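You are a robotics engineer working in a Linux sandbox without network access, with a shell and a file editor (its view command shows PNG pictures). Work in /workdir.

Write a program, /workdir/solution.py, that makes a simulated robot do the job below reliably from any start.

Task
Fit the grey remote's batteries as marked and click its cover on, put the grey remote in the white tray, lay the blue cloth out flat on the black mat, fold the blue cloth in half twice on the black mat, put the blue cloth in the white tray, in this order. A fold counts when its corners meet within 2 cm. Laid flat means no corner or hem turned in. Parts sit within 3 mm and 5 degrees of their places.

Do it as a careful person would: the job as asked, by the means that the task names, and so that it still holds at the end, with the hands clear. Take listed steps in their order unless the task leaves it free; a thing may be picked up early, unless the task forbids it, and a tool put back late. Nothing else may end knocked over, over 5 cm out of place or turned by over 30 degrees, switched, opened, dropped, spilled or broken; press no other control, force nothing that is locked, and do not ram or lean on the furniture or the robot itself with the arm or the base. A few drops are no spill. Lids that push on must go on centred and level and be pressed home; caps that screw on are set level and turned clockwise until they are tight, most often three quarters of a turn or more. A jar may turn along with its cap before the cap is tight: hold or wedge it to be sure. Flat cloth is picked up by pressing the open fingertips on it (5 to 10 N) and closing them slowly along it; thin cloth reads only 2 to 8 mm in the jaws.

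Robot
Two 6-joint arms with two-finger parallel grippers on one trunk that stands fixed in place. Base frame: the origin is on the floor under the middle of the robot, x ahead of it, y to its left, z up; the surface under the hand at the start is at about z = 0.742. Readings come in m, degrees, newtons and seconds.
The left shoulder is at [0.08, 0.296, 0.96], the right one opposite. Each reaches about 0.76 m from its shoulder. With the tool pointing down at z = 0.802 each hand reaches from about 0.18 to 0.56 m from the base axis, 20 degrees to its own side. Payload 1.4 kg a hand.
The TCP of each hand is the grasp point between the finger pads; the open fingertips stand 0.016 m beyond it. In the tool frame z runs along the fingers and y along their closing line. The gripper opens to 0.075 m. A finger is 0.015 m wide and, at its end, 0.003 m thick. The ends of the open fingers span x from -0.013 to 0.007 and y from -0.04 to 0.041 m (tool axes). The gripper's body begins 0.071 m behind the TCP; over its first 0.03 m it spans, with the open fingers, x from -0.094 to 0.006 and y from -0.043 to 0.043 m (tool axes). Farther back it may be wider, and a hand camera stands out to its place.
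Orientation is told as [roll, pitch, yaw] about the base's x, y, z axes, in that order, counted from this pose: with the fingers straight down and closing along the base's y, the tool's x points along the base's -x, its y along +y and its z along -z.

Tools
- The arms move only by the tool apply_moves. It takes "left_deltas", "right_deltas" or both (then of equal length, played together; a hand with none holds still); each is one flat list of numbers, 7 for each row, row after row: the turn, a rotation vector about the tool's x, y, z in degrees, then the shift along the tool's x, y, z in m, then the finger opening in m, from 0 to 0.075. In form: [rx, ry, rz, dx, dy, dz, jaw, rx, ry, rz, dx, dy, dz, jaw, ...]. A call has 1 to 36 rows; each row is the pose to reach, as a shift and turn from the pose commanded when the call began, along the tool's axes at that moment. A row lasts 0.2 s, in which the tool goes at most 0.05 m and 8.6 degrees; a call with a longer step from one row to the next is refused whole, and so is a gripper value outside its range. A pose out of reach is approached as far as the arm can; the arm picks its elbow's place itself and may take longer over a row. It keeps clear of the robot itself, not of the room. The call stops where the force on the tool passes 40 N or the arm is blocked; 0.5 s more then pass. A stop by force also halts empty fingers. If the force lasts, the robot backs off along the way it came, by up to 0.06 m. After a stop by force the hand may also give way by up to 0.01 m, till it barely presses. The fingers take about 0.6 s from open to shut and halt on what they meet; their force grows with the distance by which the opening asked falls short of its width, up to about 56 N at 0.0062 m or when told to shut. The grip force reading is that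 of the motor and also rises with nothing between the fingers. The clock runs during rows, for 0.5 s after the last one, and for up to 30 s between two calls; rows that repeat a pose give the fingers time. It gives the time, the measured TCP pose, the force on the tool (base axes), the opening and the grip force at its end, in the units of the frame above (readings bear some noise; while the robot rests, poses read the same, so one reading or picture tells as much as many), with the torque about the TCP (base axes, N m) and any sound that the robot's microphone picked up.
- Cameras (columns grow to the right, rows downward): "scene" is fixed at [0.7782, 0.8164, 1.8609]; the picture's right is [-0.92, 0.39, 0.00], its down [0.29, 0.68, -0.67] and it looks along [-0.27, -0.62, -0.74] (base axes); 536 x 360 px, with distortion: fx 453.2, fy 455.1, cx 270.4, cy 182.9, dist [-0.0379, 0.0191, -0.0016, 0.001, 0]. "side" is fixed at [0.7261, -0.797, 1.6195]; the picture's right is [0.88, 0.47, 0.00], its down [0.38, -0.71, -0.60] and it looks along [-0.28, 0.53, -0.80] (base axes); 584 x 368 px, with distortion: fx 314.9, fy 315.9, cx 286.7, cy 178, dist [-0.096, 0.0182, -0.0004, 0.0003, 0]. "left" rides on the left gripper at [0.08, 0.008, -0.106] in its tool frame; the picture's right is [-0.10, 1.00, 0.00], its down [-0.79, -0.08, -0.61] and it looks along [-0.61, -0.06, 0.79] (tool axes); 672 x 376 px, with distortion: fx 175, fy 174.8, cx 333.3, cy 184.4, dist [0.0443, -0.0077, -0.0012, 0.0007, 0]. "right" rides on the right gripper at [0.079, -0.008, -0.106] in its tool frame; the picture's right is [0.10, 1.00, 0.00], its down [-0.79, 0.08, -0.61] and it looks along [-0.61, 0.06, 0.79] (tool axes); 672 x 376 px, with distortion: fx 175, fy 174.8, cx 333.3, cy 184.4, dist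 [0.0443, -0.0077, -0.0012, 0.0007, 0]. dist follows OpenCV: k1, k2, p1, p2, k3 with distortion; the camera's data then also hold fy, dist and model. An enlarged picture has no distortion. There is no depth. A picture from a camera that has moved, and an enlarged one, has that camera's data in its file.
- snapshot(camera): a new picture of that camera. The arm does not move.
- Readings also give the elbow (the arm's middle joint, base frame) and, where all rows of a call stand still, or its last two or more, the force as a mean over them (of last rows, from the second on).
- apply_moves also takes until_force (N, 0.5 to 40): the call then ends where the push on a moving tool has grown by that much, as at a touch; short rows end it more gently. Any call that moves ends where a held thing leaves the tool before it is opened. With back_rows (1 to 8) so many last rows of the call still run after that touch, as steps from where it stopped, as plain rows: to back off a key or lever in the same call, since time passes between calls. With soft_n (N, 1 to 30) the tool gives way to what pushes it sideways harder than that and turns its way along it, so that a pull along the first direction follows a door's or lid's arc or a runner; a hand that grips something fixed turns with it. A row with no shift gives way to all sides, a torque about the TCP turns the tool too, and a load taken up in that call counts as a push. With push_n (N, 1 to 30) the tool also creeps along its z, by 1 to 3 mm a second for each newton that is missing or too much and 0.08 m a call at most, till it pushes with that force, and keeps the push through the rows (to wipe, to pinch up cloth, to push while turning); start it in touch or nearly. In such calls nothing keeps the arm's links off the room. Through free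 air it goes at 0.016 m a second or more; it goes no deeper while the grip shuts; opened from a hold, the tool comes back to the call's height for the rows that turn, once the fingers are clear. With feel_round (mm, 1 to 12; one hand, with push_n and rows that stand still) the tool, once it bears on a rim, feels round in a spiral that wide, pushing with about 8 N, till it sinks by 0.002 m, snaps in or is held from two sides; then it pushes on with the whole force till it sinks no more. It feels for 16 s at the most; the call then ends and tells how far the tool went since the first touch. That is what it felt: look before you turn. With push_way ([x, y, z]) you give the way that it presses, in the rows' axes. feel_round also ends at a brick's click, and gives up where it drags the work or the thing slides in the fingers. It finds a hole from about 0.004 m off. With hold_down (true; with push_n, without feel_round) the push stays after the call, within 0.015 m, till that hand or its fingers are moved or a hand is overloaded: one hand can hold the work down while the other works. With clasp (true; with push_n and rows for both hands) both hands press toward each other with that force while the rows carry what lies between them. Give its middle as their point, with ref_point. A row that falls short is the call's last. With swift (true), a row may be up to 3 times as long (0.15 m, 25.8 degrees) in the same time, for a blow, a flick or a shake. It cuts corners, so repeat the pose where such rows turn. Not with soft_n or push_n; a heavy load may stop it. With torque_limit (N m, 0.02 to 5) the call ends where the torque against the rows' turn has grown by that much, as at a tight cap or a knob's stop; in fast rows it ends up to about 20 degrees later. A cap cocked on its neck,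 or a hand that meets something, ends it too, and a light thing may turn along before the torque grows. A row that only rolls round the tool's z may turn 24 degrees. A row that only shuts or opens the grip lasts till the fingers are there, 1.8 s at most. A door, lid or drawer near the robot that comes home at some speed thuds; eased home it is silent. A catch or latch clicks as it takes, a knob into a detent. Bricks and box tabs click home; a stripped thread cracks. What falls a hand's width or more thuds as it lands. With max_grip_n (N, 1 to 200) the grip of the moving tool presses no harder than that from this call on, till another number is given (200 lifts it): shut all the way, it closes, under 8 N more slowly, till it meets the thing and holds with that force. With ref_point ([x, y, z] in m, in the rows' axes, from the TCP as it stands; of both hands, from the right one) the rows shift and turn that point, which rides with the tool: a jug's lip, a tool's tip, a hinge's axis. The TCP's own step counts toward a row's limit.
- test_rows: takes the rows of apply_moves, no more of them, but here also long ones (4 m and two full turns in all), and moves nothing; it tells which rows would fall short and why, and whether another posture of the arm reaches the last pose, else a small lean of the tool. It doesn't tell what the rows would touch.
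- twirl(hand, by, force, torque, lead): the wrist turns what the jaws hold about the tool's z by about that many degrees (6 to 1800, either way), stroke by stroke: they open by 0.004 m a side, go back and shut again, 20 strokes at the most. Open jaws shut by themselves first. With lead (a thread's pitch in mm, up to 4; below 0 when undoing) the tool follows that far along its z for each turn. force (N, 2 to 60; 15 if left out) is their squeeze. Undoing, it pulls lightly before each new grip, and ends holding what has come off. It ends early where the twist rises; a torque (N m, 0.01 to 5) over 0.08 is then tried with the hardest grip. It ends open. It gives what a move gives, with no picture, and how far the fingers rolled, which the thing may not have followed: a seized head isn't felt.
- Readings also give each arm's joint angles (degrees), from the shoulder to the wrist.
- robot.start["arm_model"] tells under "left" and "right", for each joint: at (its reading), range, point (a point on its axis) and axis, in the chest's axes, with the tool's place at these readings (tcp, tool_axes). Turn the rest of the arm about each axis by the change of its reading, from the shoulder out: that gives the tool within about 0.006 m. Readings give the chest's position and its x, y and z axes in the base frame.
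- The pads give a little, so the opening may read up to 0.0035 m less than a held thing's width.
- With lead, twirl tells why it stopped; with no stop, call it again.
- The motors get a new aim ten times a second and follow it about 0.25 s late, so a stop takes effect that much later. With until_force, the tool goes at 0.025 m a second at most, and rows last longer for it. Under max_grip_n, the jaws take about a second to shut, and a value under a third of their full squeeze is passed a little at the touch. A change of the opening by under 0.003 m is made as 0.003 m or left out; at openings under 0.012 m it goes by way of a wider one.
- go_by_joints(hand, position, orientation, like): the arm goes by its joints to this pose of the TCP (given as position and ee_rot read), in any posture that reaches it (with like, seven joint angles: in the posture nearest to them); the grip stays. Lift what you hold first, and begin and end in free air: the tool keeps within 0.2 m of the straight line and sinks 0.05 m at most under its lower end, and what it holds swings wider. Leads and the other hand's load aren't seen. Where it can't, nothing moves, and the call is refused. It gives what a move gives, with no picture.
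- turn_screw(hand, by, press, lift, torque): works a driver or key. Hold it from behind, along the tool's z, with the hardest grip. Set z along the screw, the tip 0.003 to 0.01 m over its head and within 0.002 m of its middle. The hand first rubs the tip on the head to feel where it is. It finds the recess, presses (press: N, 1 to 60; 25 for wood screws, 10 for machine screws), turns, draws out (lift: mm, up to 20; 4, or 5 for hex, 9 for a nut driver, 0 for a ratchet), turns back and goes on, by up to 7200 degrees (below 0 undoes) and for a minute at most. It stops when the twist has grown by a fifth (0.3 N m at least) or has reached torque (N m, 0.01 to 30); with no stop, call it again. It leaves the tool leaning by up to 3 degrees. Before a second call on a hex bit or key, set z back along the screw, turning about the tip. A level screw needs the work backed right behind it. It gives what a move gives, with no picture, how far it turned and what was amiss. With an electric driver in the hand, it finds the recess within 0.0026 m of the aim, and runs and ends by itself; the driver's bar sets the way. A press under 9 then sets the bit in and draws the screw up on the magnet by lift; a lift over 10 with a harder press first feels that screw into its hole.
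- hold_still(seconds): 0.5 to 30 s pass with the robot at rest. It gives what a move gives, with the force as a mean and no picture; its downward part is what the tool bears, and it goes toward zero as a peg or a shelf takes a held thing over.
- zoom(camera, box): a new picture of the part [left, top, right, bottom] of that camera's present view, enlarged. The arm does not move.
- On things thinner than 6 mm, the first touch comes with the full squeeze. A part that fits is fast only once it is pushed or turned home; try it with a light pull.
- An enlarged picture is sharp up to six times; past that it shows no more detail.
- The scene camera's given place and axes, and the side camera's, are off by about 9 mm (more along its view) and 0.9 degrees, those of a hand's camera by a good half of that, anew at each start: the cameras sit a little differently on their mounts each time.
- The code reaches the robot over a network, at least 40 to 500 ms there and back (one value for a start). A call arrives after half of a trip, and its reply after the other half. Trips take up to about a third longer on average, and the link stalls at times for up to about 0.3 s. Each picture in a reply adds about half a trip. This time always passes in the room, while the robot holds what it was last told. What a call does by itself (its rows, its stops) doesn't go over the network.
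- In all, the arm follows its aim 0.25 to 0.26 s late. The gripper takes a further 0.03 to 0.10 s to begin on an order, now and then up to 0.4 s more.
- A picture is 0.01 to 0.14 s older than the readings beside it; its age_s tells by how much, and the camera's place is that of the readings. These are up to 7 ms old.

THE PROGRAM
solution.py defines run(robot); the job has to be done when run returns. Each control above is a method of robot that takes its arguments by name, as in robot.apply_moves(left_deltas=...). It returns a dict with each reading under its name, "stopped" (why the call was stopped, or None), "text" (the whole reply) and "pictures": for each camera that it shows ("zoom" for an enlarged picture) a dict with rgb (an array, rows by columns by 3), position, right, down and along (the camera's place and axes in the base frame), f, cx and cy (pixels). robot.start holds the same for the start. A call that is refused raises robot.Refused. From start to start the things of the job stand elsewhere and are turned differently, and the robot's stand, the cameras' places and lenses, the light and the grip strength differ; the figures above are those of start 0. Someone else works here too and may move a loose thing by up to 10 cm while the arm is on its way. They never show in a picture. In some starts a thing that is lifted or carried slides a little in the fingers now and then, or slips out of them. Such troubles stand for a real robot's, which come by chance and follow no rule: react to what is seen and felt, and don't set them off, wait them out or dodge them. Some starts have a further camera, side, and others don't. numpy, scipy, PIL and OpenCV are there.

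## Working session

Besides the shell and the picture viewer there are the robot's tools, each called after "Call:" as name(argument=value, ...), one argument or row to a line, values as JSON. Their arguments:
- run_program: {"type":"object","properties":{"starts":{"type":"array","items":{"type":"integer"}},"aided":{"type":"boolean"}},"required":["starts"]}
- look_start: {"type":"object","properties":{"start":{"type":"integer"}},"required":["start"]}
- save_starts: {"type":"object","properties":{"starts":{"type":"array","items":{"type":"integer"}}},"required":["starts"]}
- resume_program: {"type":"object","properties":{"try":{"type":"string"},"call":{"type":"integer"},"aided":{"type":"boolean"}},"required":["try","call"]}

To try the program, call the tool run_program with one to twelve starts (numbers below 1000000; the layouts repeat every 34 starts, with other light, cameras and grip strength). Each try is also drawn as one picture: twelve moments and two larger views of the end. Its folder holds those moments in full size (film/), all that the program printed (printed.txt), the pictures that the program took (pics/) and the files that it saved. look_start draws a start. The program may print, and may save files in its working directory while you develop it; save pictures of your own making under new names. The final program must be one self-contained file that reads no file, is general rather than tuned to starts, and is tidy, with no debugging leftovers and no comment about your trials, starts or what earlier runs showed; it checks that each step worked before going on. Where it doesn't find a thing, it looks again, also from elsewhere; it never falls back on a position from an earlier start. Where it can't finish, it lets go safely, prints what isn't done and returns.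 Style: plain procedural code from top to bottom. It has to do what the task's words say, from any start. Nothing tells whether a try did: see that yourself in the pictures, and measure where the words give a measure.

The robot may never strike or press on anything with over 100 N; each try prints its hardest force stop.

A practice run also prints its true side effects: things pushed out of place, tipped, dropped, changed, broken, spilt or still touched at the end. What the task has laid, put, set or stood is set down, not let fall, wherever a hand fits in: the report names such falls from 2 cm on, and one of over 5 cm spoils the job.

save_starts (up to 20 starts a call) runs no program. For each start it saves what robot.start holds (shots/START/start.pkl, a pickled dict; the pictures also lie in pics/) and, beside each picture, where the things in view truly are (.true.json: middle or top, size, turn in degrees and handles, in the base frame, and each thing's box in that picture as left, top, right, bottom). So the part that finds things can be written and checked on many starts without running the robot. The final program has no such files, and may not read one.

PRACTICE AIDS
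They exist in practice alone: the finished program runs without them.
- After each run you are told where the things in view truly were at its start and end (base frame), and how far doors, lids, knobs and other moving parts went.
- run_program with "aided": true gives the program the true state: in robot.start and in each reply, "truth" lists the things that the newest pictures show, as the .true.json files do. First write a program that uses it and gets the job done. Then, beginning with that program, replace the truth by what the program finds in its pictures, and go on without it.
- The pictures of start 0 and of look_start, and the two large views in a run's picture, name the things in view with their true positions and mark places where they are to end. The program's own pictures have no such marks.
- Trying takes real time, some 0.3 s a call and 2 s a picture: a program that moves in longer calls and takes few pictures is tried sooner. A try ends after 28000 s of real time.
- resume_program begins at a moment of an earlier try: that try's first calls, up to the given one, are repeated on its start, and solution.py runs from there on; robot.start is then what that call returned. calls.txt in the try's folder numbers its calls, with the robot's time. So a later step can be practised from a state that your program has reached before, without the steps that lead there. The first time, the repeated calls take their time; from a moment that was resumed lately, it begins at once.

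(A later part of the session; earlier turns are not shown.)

Call:
run_program(
  starts=[35,36,37,38,39,40,41,42,44,45,46,49],
  aided=true,
)

```text
start 35: the program ran to its end; ended at 283 s after 160 calls; force stops 0; side effects: hb cell1 on the floor; picture: runs/101_start35/film.png
truly, at the start (base frame, m): grey remote middle [0.362, 0.299, 0.751], turned -94.0 degrees; red battery middle [0.269, 0.489, 0.747], turned 28.0 degrees; red battery middle [0.223, 0.281, 0.747], turned -67.0 degrees; battery cover middle [0.288, 0.243, 0.746], turned -81.0 degrees; white tray top [0.485, -0.418, 0.744], turned -67.0 degrees; blue cloth middle [0.549, 0.351, 0.757], its own corners [[0.447, 0.368, 0.741], [0.49, 0.269, 0.741], [0.627, 0.377, 0.741], [0.498, 0.445, 0.747]], 30% lying open; black mat top [0.436, -0.03, 0.742], turned -90.0 degrees; battery rest middle [0.269, 0.35, 0.745], turned -90.0 degrees
truly, at the end (base frame, m): grey remote middle [0.353, 0.029, 0.753], turned 46.0 degrees; red battery middle [0.331, -0.007, 0.754], turned 47.0 degrees; battery cover middle [0.288, 0.243, 0.746], turned -81.0 degrees; white tray top [0.485, -0.418, 0.744], turned -67.0 degrees; blue cloth middle [0.549, 0.351, 0.757], its own corners [[0.447, 0.368, 0.741], [0.49, 0.269, 0.741], [0.627, 0.377, 0.741], [0.498, 0.445, 0.747]], 30% lying open; black mat top [0.436, -0.03, 0.742], turned -90.0 degrees; white tray middle [0.485, -0.418, 0.752], turned -67.0 degrees; round lens middle [0.286, -0.705, 0.758], turned -90.0 degrees; round lens middle [0.336, -0.705, 0.758], turned -90.0 degrees; battery rest middle [0.269, 0.35, 0.745], turned -90.0 degrees; round lens middle [0.286, -0.745, 0.758], turned -90.0 degrees; round lens middle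 [0.336, -0.745, 0.758], turned -90.0 degrees; round lens middle [0.286, -0.785, 0.758], turned -90.0 degrees; round lens middle [0.336, -0.785, 0.758], turned -90.0 degrees
the remote slipped out of the fingers; trying again
the left hand was stopped on its way; trying again
the left hand cannot take the battery; trying again
the left hand cannot take the battery; trying again
the left hand cannot take the battery; trying again
the left hand cannot take the battery; trying again
the left hand cannot take the battery; trying again
too many mishaps; not done: fit the batteries, click the cover on, put the remote in the tray, spread, fold and stow the cloth

start 36: the program ran to its end; ended at 1551 s after 880 calls; force stops 0; side effects: none; picture: runs/101_start36/film.png
truly, at the start (base frame, m): grey remote middle [0.391, 0.263, 0.751], turned 94.0 degrees; red battery middle [0.315, 0.408, 0.747], turned -74.0 degrees; red battery middle [0.241, 0.15, 0.747], turned -165.0 degrees; battery cover middle [0.251, 0.209, 0.746], turned -87.0 degrees; white tray top [0.408, -0.463, 0.744], turned -75.0 degrees; blue cloth middle [0.616, 0.303, 0.759], its own corners [[0.524, 0.338, 0.741], [0.553, 0.224, 0.741], [0.681, 0.277, 0.741], [0.604, 0.385, 0.751]], 26% lying open; black mat top [0.436, -0.08, 0.742], turned -90.0 degrees; battery rest middle [0.269, 0.3, 0.745], turned -90.0 degrees; white tray middle [0.408, -0.463, 0.752], turned -75.0 degrees
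truly, at the end (base frame, m): grey remote middle [0.306, -0.486, 0.755], turned -75.0 degrees; battery cover middle [0.295, -0.446, 0.761], turned 105.0 degrees; white tray top [0.408, -0.463, 0.744], turned -75.0 degrees; blue cloth middle [0.517, -0.066, 0.756], its own corners [[0.596, 0.066, 0.757], [0.472, -0.026, 0.751], [0.461, -0.263, 0.753], [0.48, -0.046, 0.747]], 40% lying open; black mat top [0.436, -0.08, 0.742], turned -90.0 degrees; white tray middle [0.408, -0.463, 0.752], turned -75.0 degrees; battery rest middle [0.269, 0.3, 0.745], turned -90.0 degrees
the cloth is not where it was; trying again
too many mishaps; not done: spread, fold and stow the cloth

start 37: the program ran to its end; ended at 1375 s after 955 calls; force stops 0; side effects: none; picture: runs/101_start37/film.png
truly, at the start (base frame, m): grey remote middle [0.436, 0.326, 0.751], turned -77.0 degrees; red battery middle [0.387, 0.179, 0.747], turned -101.0 degrees; red battery middle [0.33, 0.211, 0.747], turned 83.0 degrees; battery cover middle [0.448, 0.161, 0.747], turned 85.0 degrees; white tray top [0.464, -0.469, 0.744], turned -98.0 degrees; blue cloth middle [0.659, 0.265, 0.759], its own corners [[0.579, 0.303, 0.741], [0.588, 0.209, 0.741], [0.729, 0.256, 0.741], [0.651, 0.355, 0.741]], 25% lying open; black mat top [0.486, -0.08, 0.742], turned -90.0 degrees; battery rest middle [0.319, 0.3, 0.745], turned -90.0 degrees
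truly, at the end (base frame, m): grey remote middle [0.358, -0.454, 0.755], turned 82.0 degrees; battery cover middle [0.352, -0.496, 0.761], turned 82.0 degrees; white tray top [0.464, -0.471, 0.744], turned -98.0 degrees; blue cloth middle [0.493, -0.483, 0.749], its own corners [[0.442, -0.553, 0.756], [0.431, -0.556, 0.754], [0.407, -0.55, 0.756], [0.412, -0.559, 0.745]], 27% lying open; black mat top [0.486, -0.08, 0.742], turned -90.0 degrees; white tray middle [0.464, -0.471, 0.752], turned -98.0 degrees; battery rest middle [0.319, 0.3, 0.745], turned -90.0 degrees; round lens middle [0.386, -0.755, 0.758], turned -90.0 degrees; round lens middle [0.336, -0.755, 0.758], turned -90.0 degrees; round lens middle [0.386, -0.795, 0.758], turned -90.0 degrees; round lens middle [0.336, -0.795, 0.758], turned -90.0 degrees; round lens middle [0.386, -0.835, 0.758], turned -90.0 degrees; round lens middle [0.336, -0.835, 0.758], turned -90.0 degrees; small white reflector middle [0.526, -0.845, 0.749], turned -90.0 degrees; peg board middle [0.361, -0.855, 0.748], turned -90.0 degrees
the battery is not home; trying again
the cover is not home; trying again
the cover did not come up in the fingers; trying again
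done

start 38: the program ran to its end; ended at 905 s after 603 calls; force stops 0; side effects: none; picture: runs/101_start38/film.png
truly, at the start (base frame, m): grey remote middle [0.406, 0.245, 0.751], turned -90.0 degrees; red battery middle [0.266, 0.211, 0.747], turned 67.0 degrees; red battery middle [0.499, 0.211, 0.747], turned 94.0 degrees; battery cover middle [0.332, 0.176, 0.746], turned 167.0 degrees; white tray top [0.484, -0.442, 0.744], turned -93.0 degrees; blue cloth middle [0.661, 0.272, 0.76], its own corners [[0.583, 0.326, 0.741], [0.57, 0.221, 0.741], [0.72, 0.245, 0.741], [0.697, 0.37, 0.741]], 25% lying open; black mat top [0.486, -0.08, 0.742], turned -90.0 degrees; battery rest middle [0.319, 0.3, 0.745], turned -90.0 degrees
truly, at the end (base frame, m): grey remote middle [0.38, -0.435, 0.755], turned 87.0 degrees; battery cover middle [0.377, -0.477, 0.761], turned 86.0 degrees; white tray top [0.485, -0.445, 0.744], turned -93.0 degrees; blue cloth middle [0.518, -0.463, 0.754], its own corners [[0.455, -0.531, 0.752], [0.46, -0.524, 0.752], [0.435, -0.525, 0.748], [0.45, -0.538, 0.749]], 25% lying open; black mat top [0.486, -0.08, 0.742], turned -90.0 degrees; white tray middle [0.485, -0.445, 0.752], turned -93.0 degrees; battery rest middle [0.319, 0.3, 0.745], turned -90.0 degrees; round lens middle [0.386, -0.755, 0.758], turned -90.0 degrees; round lens middle [0.336, -0.755, 0.758], turned -90.0 degrees; round lens middle [0.386, -0.795, 0.758], turned -90.0 degrees; round lens middle [0.336, -0.795, 0.758], turned -90.0 degrees; round lens middle [0.386, -0.835, 0.758], turned -90.0 degrees
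done

start 39: the program ran to its end; ended at 515 s after 353 calls; force stops 0; side effects: none; picture: runs/101_start39/film.png
truly, at the start (base frame, m): grey remote middle [0.374, 0.261, 0.752], turned -105.0 degrees; red battery middle [0.229, 0.31, 0.747], turned -67.0 degrees; red battery middle [0.373, 0.436, 0.747], turned -39.0 degrees; battery cover middle [0.246, 0.233, 0.746], turned -108.0 degrees; white tray top [0.503, -0.414, 0.744], turned -71.0 degrees; blue cloth middle [0.554, 0.313, 0.762], its own corners [[0.455, 0.348, 0.741], [0.481, 0.244, 0.741], [0.615, 0.288, 0.742], [0.55, 0.426, 0.741]], 24% lying open; black mat top [0.436, -0.03, 0.742], turned -90.0 degrees; battery rest middle [0.269, 0.35, 0.745], turned -90.0 degrees
truly, at the end (base frame, m): grey remote middle [0.351, 0.032, 0.753], turned 45.0 degrees; red battery middle [0.328, -0.004, 0.754], turned 45.0 degrees; red battery middle [0.315, 0.009, 0.754], turned 46.0 degrees; battery cover middle [0.314, 0.057, 0.759], turned -128.0 degrees; white tray top [0.503, -0.414, 0.744], turned -71.0 degrees; blue cloth middle [0.554, 0.313, 0.762], its own corners [[0.455, 0.348, 0.741], [0.481, 0.244, 0.741], [0.615, 0.288, 0.742], [0.55, 0.426, 0.741]], 24% lying open; black mat top [0.436, -0.03, 0.742], turned -90.0 degrees; battery rest middle [0.269, 0.35, 0.745], turned -90.0 degrees; white tray middle [0.503, -0.414, 0.752], turned -71.0 degrees; round lens middle [0.286, -0.705, 0.758], turned -90.0 degrees; round lens middle [0.336, -0.705, 0.758], turned -90.0 degrees; round lens middle [0.286, -0.745, 0.758], turned -90.0 degrees; round lens middle [0.336, -0.745, 0.758], turned -90.0 degrees
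the left hand was stopped on its way; trying again
the cover could not be made out closely; trying again
the cover could not be made out closely; trying again
the cover could not be made out closely; trying again
the cover could not be made out closely; trying again
too many mishaps; not done: click the cover on, put the remote in the tray, spread, fold and stow the cloth

start 40: the program ran to its end; ended at 983 s after 619 calls; force stops 0; side effects: none; picture: runs/101_start40/film.png
truly, at the start (base frame, m): grey remote middle [0.435, 0.175, 0.751], turned -81.0 degrees; red battery middle [0.342, 0.366, 0.747], turned -64.0 degrees; red battery middle [0.525, 0.309, 0.747], turned 86.0 degrees; battery cover middle [0.303, 0.148, 0.746], turned -129.0 degrees; white tray top [0.47, -0.489, 0.744], turned -96.0 degrees; blue cloth middle [0.642, 0.252, 0.763], its own corners [[0.552, 0.298, 0.741], [0.576, 0.18, 0.741], [0.687, 0.23, 0.81], [0.634, 0.342, 0.741]], 22% lying open; black mat top [0.486, -0.13, 0.742], turned -90.0 degrees; battery rest middle [0.319, 0.25, 0.745], turned -90.0 degrees
truly, at the end (base frame, m): grey remote middle [0.365, -0.479, 0.755], turned 84.0 degrees; battery cover middle [0.361, -0.521, 0.761], turned 84.0 degrees; white tray top [0.471, -0.492, 0.744], turned -95.0 degrees; blue cloth middle [0.488, -0.483, 0.751], its own corners [[0.424, -0.55, 0.754], [0.417, -0.55, 0.754], [0.403, -0.547, 0.746], [0.409, -0.552, 0.746]], 26% lying open; black mat top [0.486, -0.13, 0.742], turned -90.0 degrees; white tray middle [0.471, -0.492, 0.752], turned -95.0 degrees; battery rest middle [0.319, 0.25, 0.745], turned -90.0 degrees; round lens middle [0.386, -0.805, 0.758], turned -90.0 degrees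; round lens middle [0.336, -0.805, 0.758], turned -90.0 degrees; round lens middle [0.386, -0.845, 0.758], turned -90.0 degrees; round lens middle [0.336, -0.845, 0.758], turned -90.0 degrees
the cloth is not where it was; trying again
done

start 41: the program ran to its end; ended at 908 s after 616 calls; force stops 0; side effects: none; picture: runs/101_start41/film.png
truly, at the start (base frame, m): grey remote middle [0.45, 0.211, 0.752], turned -77.0 degrees; red battery middle [0.295, 0.245, 0.747], turned 2.0 degrees; red battery middle [0.472, 0.393, 0.747], turned -5.0 degrees; battery cover middle [0.291, 0.175, 0.746], turned 105.0 degrees; white tray top [0.45, -0.471, 0.744], turned -105.0 degrees; blue cloth middle [0.641, 0.314, 0.761], its own corners [[0.551, 0.368, 0.741], [0.567, 0.254, 0.741], [0.711, 0.283, 0.742], [0.632, 0.405, 0.741]], 25% lying open; black mat top [0.486, -0.08, 0.742], turned -90.0 degrees; battery rest middle [0.319, 0.3, 0.745], turned -90.0 degrees
truly, at the end (base frame, m): grey remote middle [0.344, -0.443, 0.755], turned 75.0 degrees; battery cover middle [0.333, -0.483, 0.761], turned 74.0 degrees; white tray top [0.45, -0.471, 0.744], turned -105.0 degrees; blue cloth middle [0.476, -0.477, 0.752], its own corners [[0.41, -0.533, 0.754], [0.417, -0.517, 0.75], [0.385, -0.524, 0.748], [0.414, -0.522, 0.745]], 23% lying open; black mat top [0.486, -0.08, 0.742], turned -90.0 degrees; white tray middle [0.45, -0.471, 0.752], turned -105.0 degrees; battery rest middle [0.319, 0.3, 0.745], turned -90.0 degrees; round lens middle [0.386, -0.755, 0.758], turned -90.0 degrees; round lens middle [0.336, -0.755, 0.758], turned -90.0 degrees; round lens middle [0.386, -0.795, 0.758], turned -90.0 degrees; round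 lens middle [0.336, -0.795, 0.758], turned -90.0 degrees; round lens middle [0.386, -0.835, 0.758], turned -90.0 degrees; round lens middle [0.336, -0.835, 0.758], turned -90.0 degrees
the cloth is not where it was; trying again
done

start 42: the program ran to its end; ended at 1745 s after 943 calls; force stops 0; side effects: none; picture: runs/101_start42/film.png
truly, at the start (base frame, m): grey remote middle [0.406, 0.234, 0.751], turned -92.0 degrees; red battery middle [0.48, 0.271, 0.747], turned 59.0 degrees; red battery middle [0.283, 0.205, 0.747], turned -93.0 degrees; battery cover middle [0.329, 0.208, 0.746], turned -85.0 degrees; white tray top [0.534, -0.468, 0.744], turned -84.0 degrees; blue cloth middle [0.645, 0.216, 0.76], its own corners [[0.569, 0.257, 0.741], [0.577, 0.153, 0.741], [0.72, 0.204, 0.741], [0.62, 0.285, 0.753]], 26% lying open; black mat top [0.486, -0.08, 0.742], turned -90.0 degrees; battery rest middle [0.319, 0.3, 0.745], turned -90.0 degrees
truly, at the end (base frame, m): grey remote middle [0.431, -0.478, 0.755], turned 95.0 degrees; battery cover middle [0.435, -0.52, 0.761], turned -85.0 degrees; white tray top [0.535, -0.469, 0.744], turned -84.0 degrees; blue cloth middle [0.488, -0.123, 0.758], its own corners [[0.516, -0.1, 0.743], [0.437, -0.036, 0.746], [0.477, -0.218, 0.743], [0.478, -0.239, 0.75]], 28% lying open; black mat top [0.486, -0.08, 0.742], turned -90.0 degrees; white tray middle [0.535, -0.469, 0.752], turned -84.0 degrees; battery rest middle [0.319, 0.3, 0.745], turned -90.0 degrees
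the cover is not home; trying again
the cover did not come up in the fingers; trying again
the cover did not come up in the fingers; trying again
a layer stayed behind; trying again
the corners do not lie together; trying again
the corners do not lie together; trying again
the corners do not lie together; trying again
the cloth is not where it was; trying again
too many mishaps; not done: spread, fold and stow the cloth

start 44: the program ran to its end; ended at 1152 s after 793 calls; force stops 0; side effects: none; picture: runs/101_start44/film.png
truly, at the start (base frame, m): grey remote middle [0.456, 0.295, 0.751], turned -90.0 degrees; red battery middle [0.353, 0.207, 0.747], turned -140.0 degrees; red battery middle [0.311, 0.287, 0.747], turned -90.0 degrees; battery cover middle [0.53, 0.24, 0.746], turned 72.0 degrees; white tray top [0.507, -0.42, 0.744], turned -86.0 degrees; blue cloth middle [0.687, 0.319, 0.766], its own corners [[0.601, 0.359, 0.741], [0.633, 0.24, 0.741], [0.757, 0.29, 0.741], [0.657, 0.409, 0.741]], 20% lying open; black mat top [0.536, -0.03, 0.742], turned -90.0 degrees; battery rest middle [0.369, 0.35, 0.745], turned -90.0 degrees
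truly, at the end (base frame, m): grey remote middle [0.403, -0.427, 0.755], turned 94.0 degrees; battery cover middle [0.406, -0.469, 0.761], turned -86.0 degrees; white tray top [0.507, -0.421, 0.744], turned -86.0 degrees; blue cloth middle [0.496, -0.062, 0.745], its own corners [[0.345, 0.096, 0.743], [0.343, -0.212, 0.746], [0.614, -0.205, 0.751], [0.654, 0.083, 0.75]], 91% lying open; black mat top [0.536, -0.03, 0.742], turned -90.0 degrees; white tray middle [0.507, -0.421, 0.752], turned -86.0 degrees; battery rest middle [0.369, 0.35, 0.745], turned -90.0 degrees; round lens middle [0.386, -0.705, 0.758], turned -90.0 degrees; round lens middle [0.436, -0.705, 0.758], turned -90.0 degrees; round lens middle [0.386, -0.745, 0.758], turned -90.0 degrees; round lens middle [0.436, -0.745, 0.758], turned -90.0 degrees
the cloth is not where it was; trying again
the cloth has moved; trying again
the cloth has moved; trying again
the cloth has moved; trying again
a layer stayed behind; trying again
a layer stayed behind; trying again
the cloth has moved; trying again
too many mishaps; not done: spread, fold and stow the cloth

start 45: the program ran to its end; ended at 1078 s after 571 calls; force stops 1, the hardest at 40 N; side effects: none; picture: runs/101_start45/film.png
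truly, at the start (base frame, m): grey remote middle [0.436, 0.161, 0.751], turned -170.0 degrees; red battery middle [0.43, 0.247, 0.747], turned 88.0 degrees; red battery middle [0.386, 0.301, 0.747], turned -176.0 degrees; battery cover middle [0.507, 0.281, 0.746], turned -65.0 degrees; white tray top [0.485, -0.506, 0.744], turned -95.0 degrees; blue cloth middle [0.638, 0.22, 0.761], its own corners [[0.545, 0.268, 0.741], [0.565, 0.168, 0.744], [0.69, 0.179, 0.741], [0.609, 0.29, 0.746]], 23% lying open; black mat top [0.536, -0.13, 0.742], turned -90.0 degrees; battery rest middle [0.369, 0.25, 0.745], turned -90.0 degrees
truly, at the end (base frame, m): grey remote middle [0.395, 0.003, 0.766], turned 47.0 degrees; red battery middle [0.366, -0.027, 0.775], turned 47.0 degrees; red battery middle [0.366, -0.027, 0.757], turned 47.0 degrees; battery cover middle [0.362, -0.024, 0.766], turned -133.0 degrees; white tray top [0.485, -0.506, 0.744], turned -95.0 degrees; blue cloth middle [0.638, 0.22, 0.761], its own corners [[0.529, 0.268, 0.741], [0.564, 0.168, 0.744], [0.69, 0.179, 0.741], [0.61, 0.289, 0.744]], 24% lying open; black mat top [0.536, -0.13, 0.742], turned -90.0 degrees; battery rest middle [0.369, 0.25, 0.745], turned -90.0 degrees
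the remote did not come up in the fingers; trying again
a finger landed on something beside the remote; trying again
the remote did not come up in the fingers; trying again
the remote could not be made out closely; trying again
the remote could not be made out closely; trying again
the remote could not be made out closely; trying again
too many mishaps; not done: put the remote in the tray, spread, fold and stow the cloth

start 46: the program ran to its end; ended at 374 s after 279 calls; force stops 0; side effects: none; picture: runs/101_start46/film.png
truly, at the start (base frame, m): grey remote middle [0.362, 0.276, 0.751], turned -86.0 degrees; red battery middle [0.295, 0.444, 0.747], turned 165.0 degrees; red battery middle [0.194, 0.224, 0.747], turned 14.0 degrees; battery cover middle [0.235, 0.164, 0.746], turned 91.0 degrees; white tray top [0.383, -0.463, 0.744], turned -81.0 degrees; blue cloth middle [0.57, 0.272, 0.76], its own corners [[0.472, 0.312, 0.741], [0.492, 0.195, 0.741], [0.627, 0.244, 0.741], [0.556, 0.346, 0.741]], 25% lying open; black mat top [0.386, -0.08, 0.742], turned -90.0 degrees; battery rest middle [0.219, 0.3, 0.745], turned -90.0 degrees
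truly, at the end (base frame, m): grey remote middle [0.363, 0.018, 0.753], turned 47.0 degrees; red battery middle [0.34, -0.019, 0.754], turned 47.0 degrees; red battery middle [0.327, -0.006, 0.754], turned 47.0 degrees; battery cover middle [0.333, -0.006, 0.762], turned 47.0 degrees; white tray top [0.383, -0.463, 0.744], turned -81.0 degrees; blue cloth middle [0.57, 0.272, 0.76], its own corners [[0.472, 0.312, 0.741], [0.492, 0.195, 0.741], [0.627, 0.244, 0.741], [0.556, 0.346, 0.741]], 25% lying open; black mat top [0.386, -0.08, 0.742], turned -90.0 degrees; white tray middle [0.383, -0.463, 0.752], turned -81.0 degrees; battery rest middle [0.219, 0.3, 0.745], turned -90.0 degrees; round lens middle [0.286, -0.755, 0.758], turned -90.0 degrees; round lens middle [0.236, -0.755, 0.758], turned -90.0 degrees
the cover slipped out of the fingers; trying again
the cover is not home; trying again
the cover could not be made out closely; trying again
the cover could not be made out closely; trying again
the cover could not be made out closely; trying again
too many mishaps; not done: click the cover on, put the remote in the tray, spread, fold and stow the cloth

start 49: the program ran to its end; ended at 155 s after 85 calls; force stops 0; side effects: none; picture: runs/101_start49/film.png
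truly, at the start (base frame, m): grey remote middle [0.497, 0.149, 0.751], turned -85.0 degrees; red battery middle [0.419, 0.17, 0.747], turned -115.0 degrees; red battery middle [0.479, 0.266, 0.747], turned 20.0 degrees; battery cover middle [0.353, 0.073, 0.746], turned 159.0 degrees; white tray top [0.551, -0.524, 0.744], turned -91.0 degrees; blue cloth middle [0.718, 0.204, 0.761], its own corners [[0.615, 0.269, 0.741], [0.632, 0.158, 0.741], [0.765, 0.151, 0.742], [0.71, 0.304, 0.756]], 26% lying open; black mat top [0.536, -0.18, 0.742], turned -90.0 degrees; battery rest middle [0.366, 0.244, 0.745], turned -102.0 degrees
truly, at the end (base frame, m): grey remote middle [0.414, -0.061, 0.753], turned 44.0 degrees; red battery middle [0.419, 0.17, 0.747], turned -115.0 degrees; red battery middle [0.479, 0.266, 0.747], turned 20.0 degrees; battery cover middle [0.353, 0.073, 0.746], turned 159.0 degrees; white tray top [0.551, -0.524, 0.744], turned -91.0 degrees; blue cloth middle [0.718, 0.204, 0.761], its own corners [[0.615, 0.269, 0.741], [0.632, 0.158, 0.741], [0.765, 0.151, 0.742], [0.71, 0.304, 0.756]], 26% lying open; black mat top [0.536, -0.18, 0.742], turned -90.0 degrees; battery rest middle [0.366, 0.244, 0.745], turned -102.0 degrees; white tray middle [0.551, -0.524, 0.752], turned -91.0 degrees
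there is no free place for the battery; trying again
there is no free place for the battery; trying again
there is no free place for the battery; trying again
there is no free place for the battery; trying again
there is no free place for the battery; trying again
too many mishaps; not done: fit the batteries, click the cover on, put the remote in the tray, spread, fold and stow the cloth
```

```bash
cd /workdir; ls; wc -l src/*.py dev/*.py | tail -80
```

```text
__pycache__
dev
pics
runs
shots
solution.py
src
start0
view
   249 src/10_arm.py
   252 src/20_motion.py
   307 src/30_camera.py
   235 src/40_parts.py
   501 src/50_remote.py
   148 src/60_see.py
   254 src/70_hold.py
   193 src/75_spread.py
   137 src/80_cloth.py
    58 src/90_run.py
   229 dev/c0.py
    16 dev/c1.py
    43 dev/cal1.py
    47 dev/cal2.py
    16 dev/cal3.py
     9 dev/calls.py
     7 dev/cl.py
   113 dev/dbg.py
    13 dev/e1.py
     9 dev/e10.py
    10 dev/e11.py
    16 dev/e12.py
    77 dev/e13.py
    19 dev/e2.py
    18 dev/e3.py
    29 dev/e4.py
    19 dev/e5.py
    17 dev/e6.py
    28 dev/e7.py
    36 dev/e8.py
    13 dev/e9.py
     4 dev/full.py
     3 dev/fv.py
    17 dev/g.py
     3 dev/hd.py
    18 dev/kin.py
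   112 dev/lib0.py
    11 dev/m.py
    18 dev/mont.py
     7 dev/off.py
     1 dev/p.py
    22 dev/reach.py
     6 dev/sub.py
    13 dev/summ.py
    12 dev/sv.py
    19 dev/t.py
    20 dev/t2.py
    10 dev/t3.py
    10 dev/t4.py
    28 dev/t5.py
    19 dev/t6.py
    12 dev/t7.py
    21 dev/t8.py
    10 dev/t9.py
    20 dev/x.py
    32 dev/x1.py
  3566 total
```

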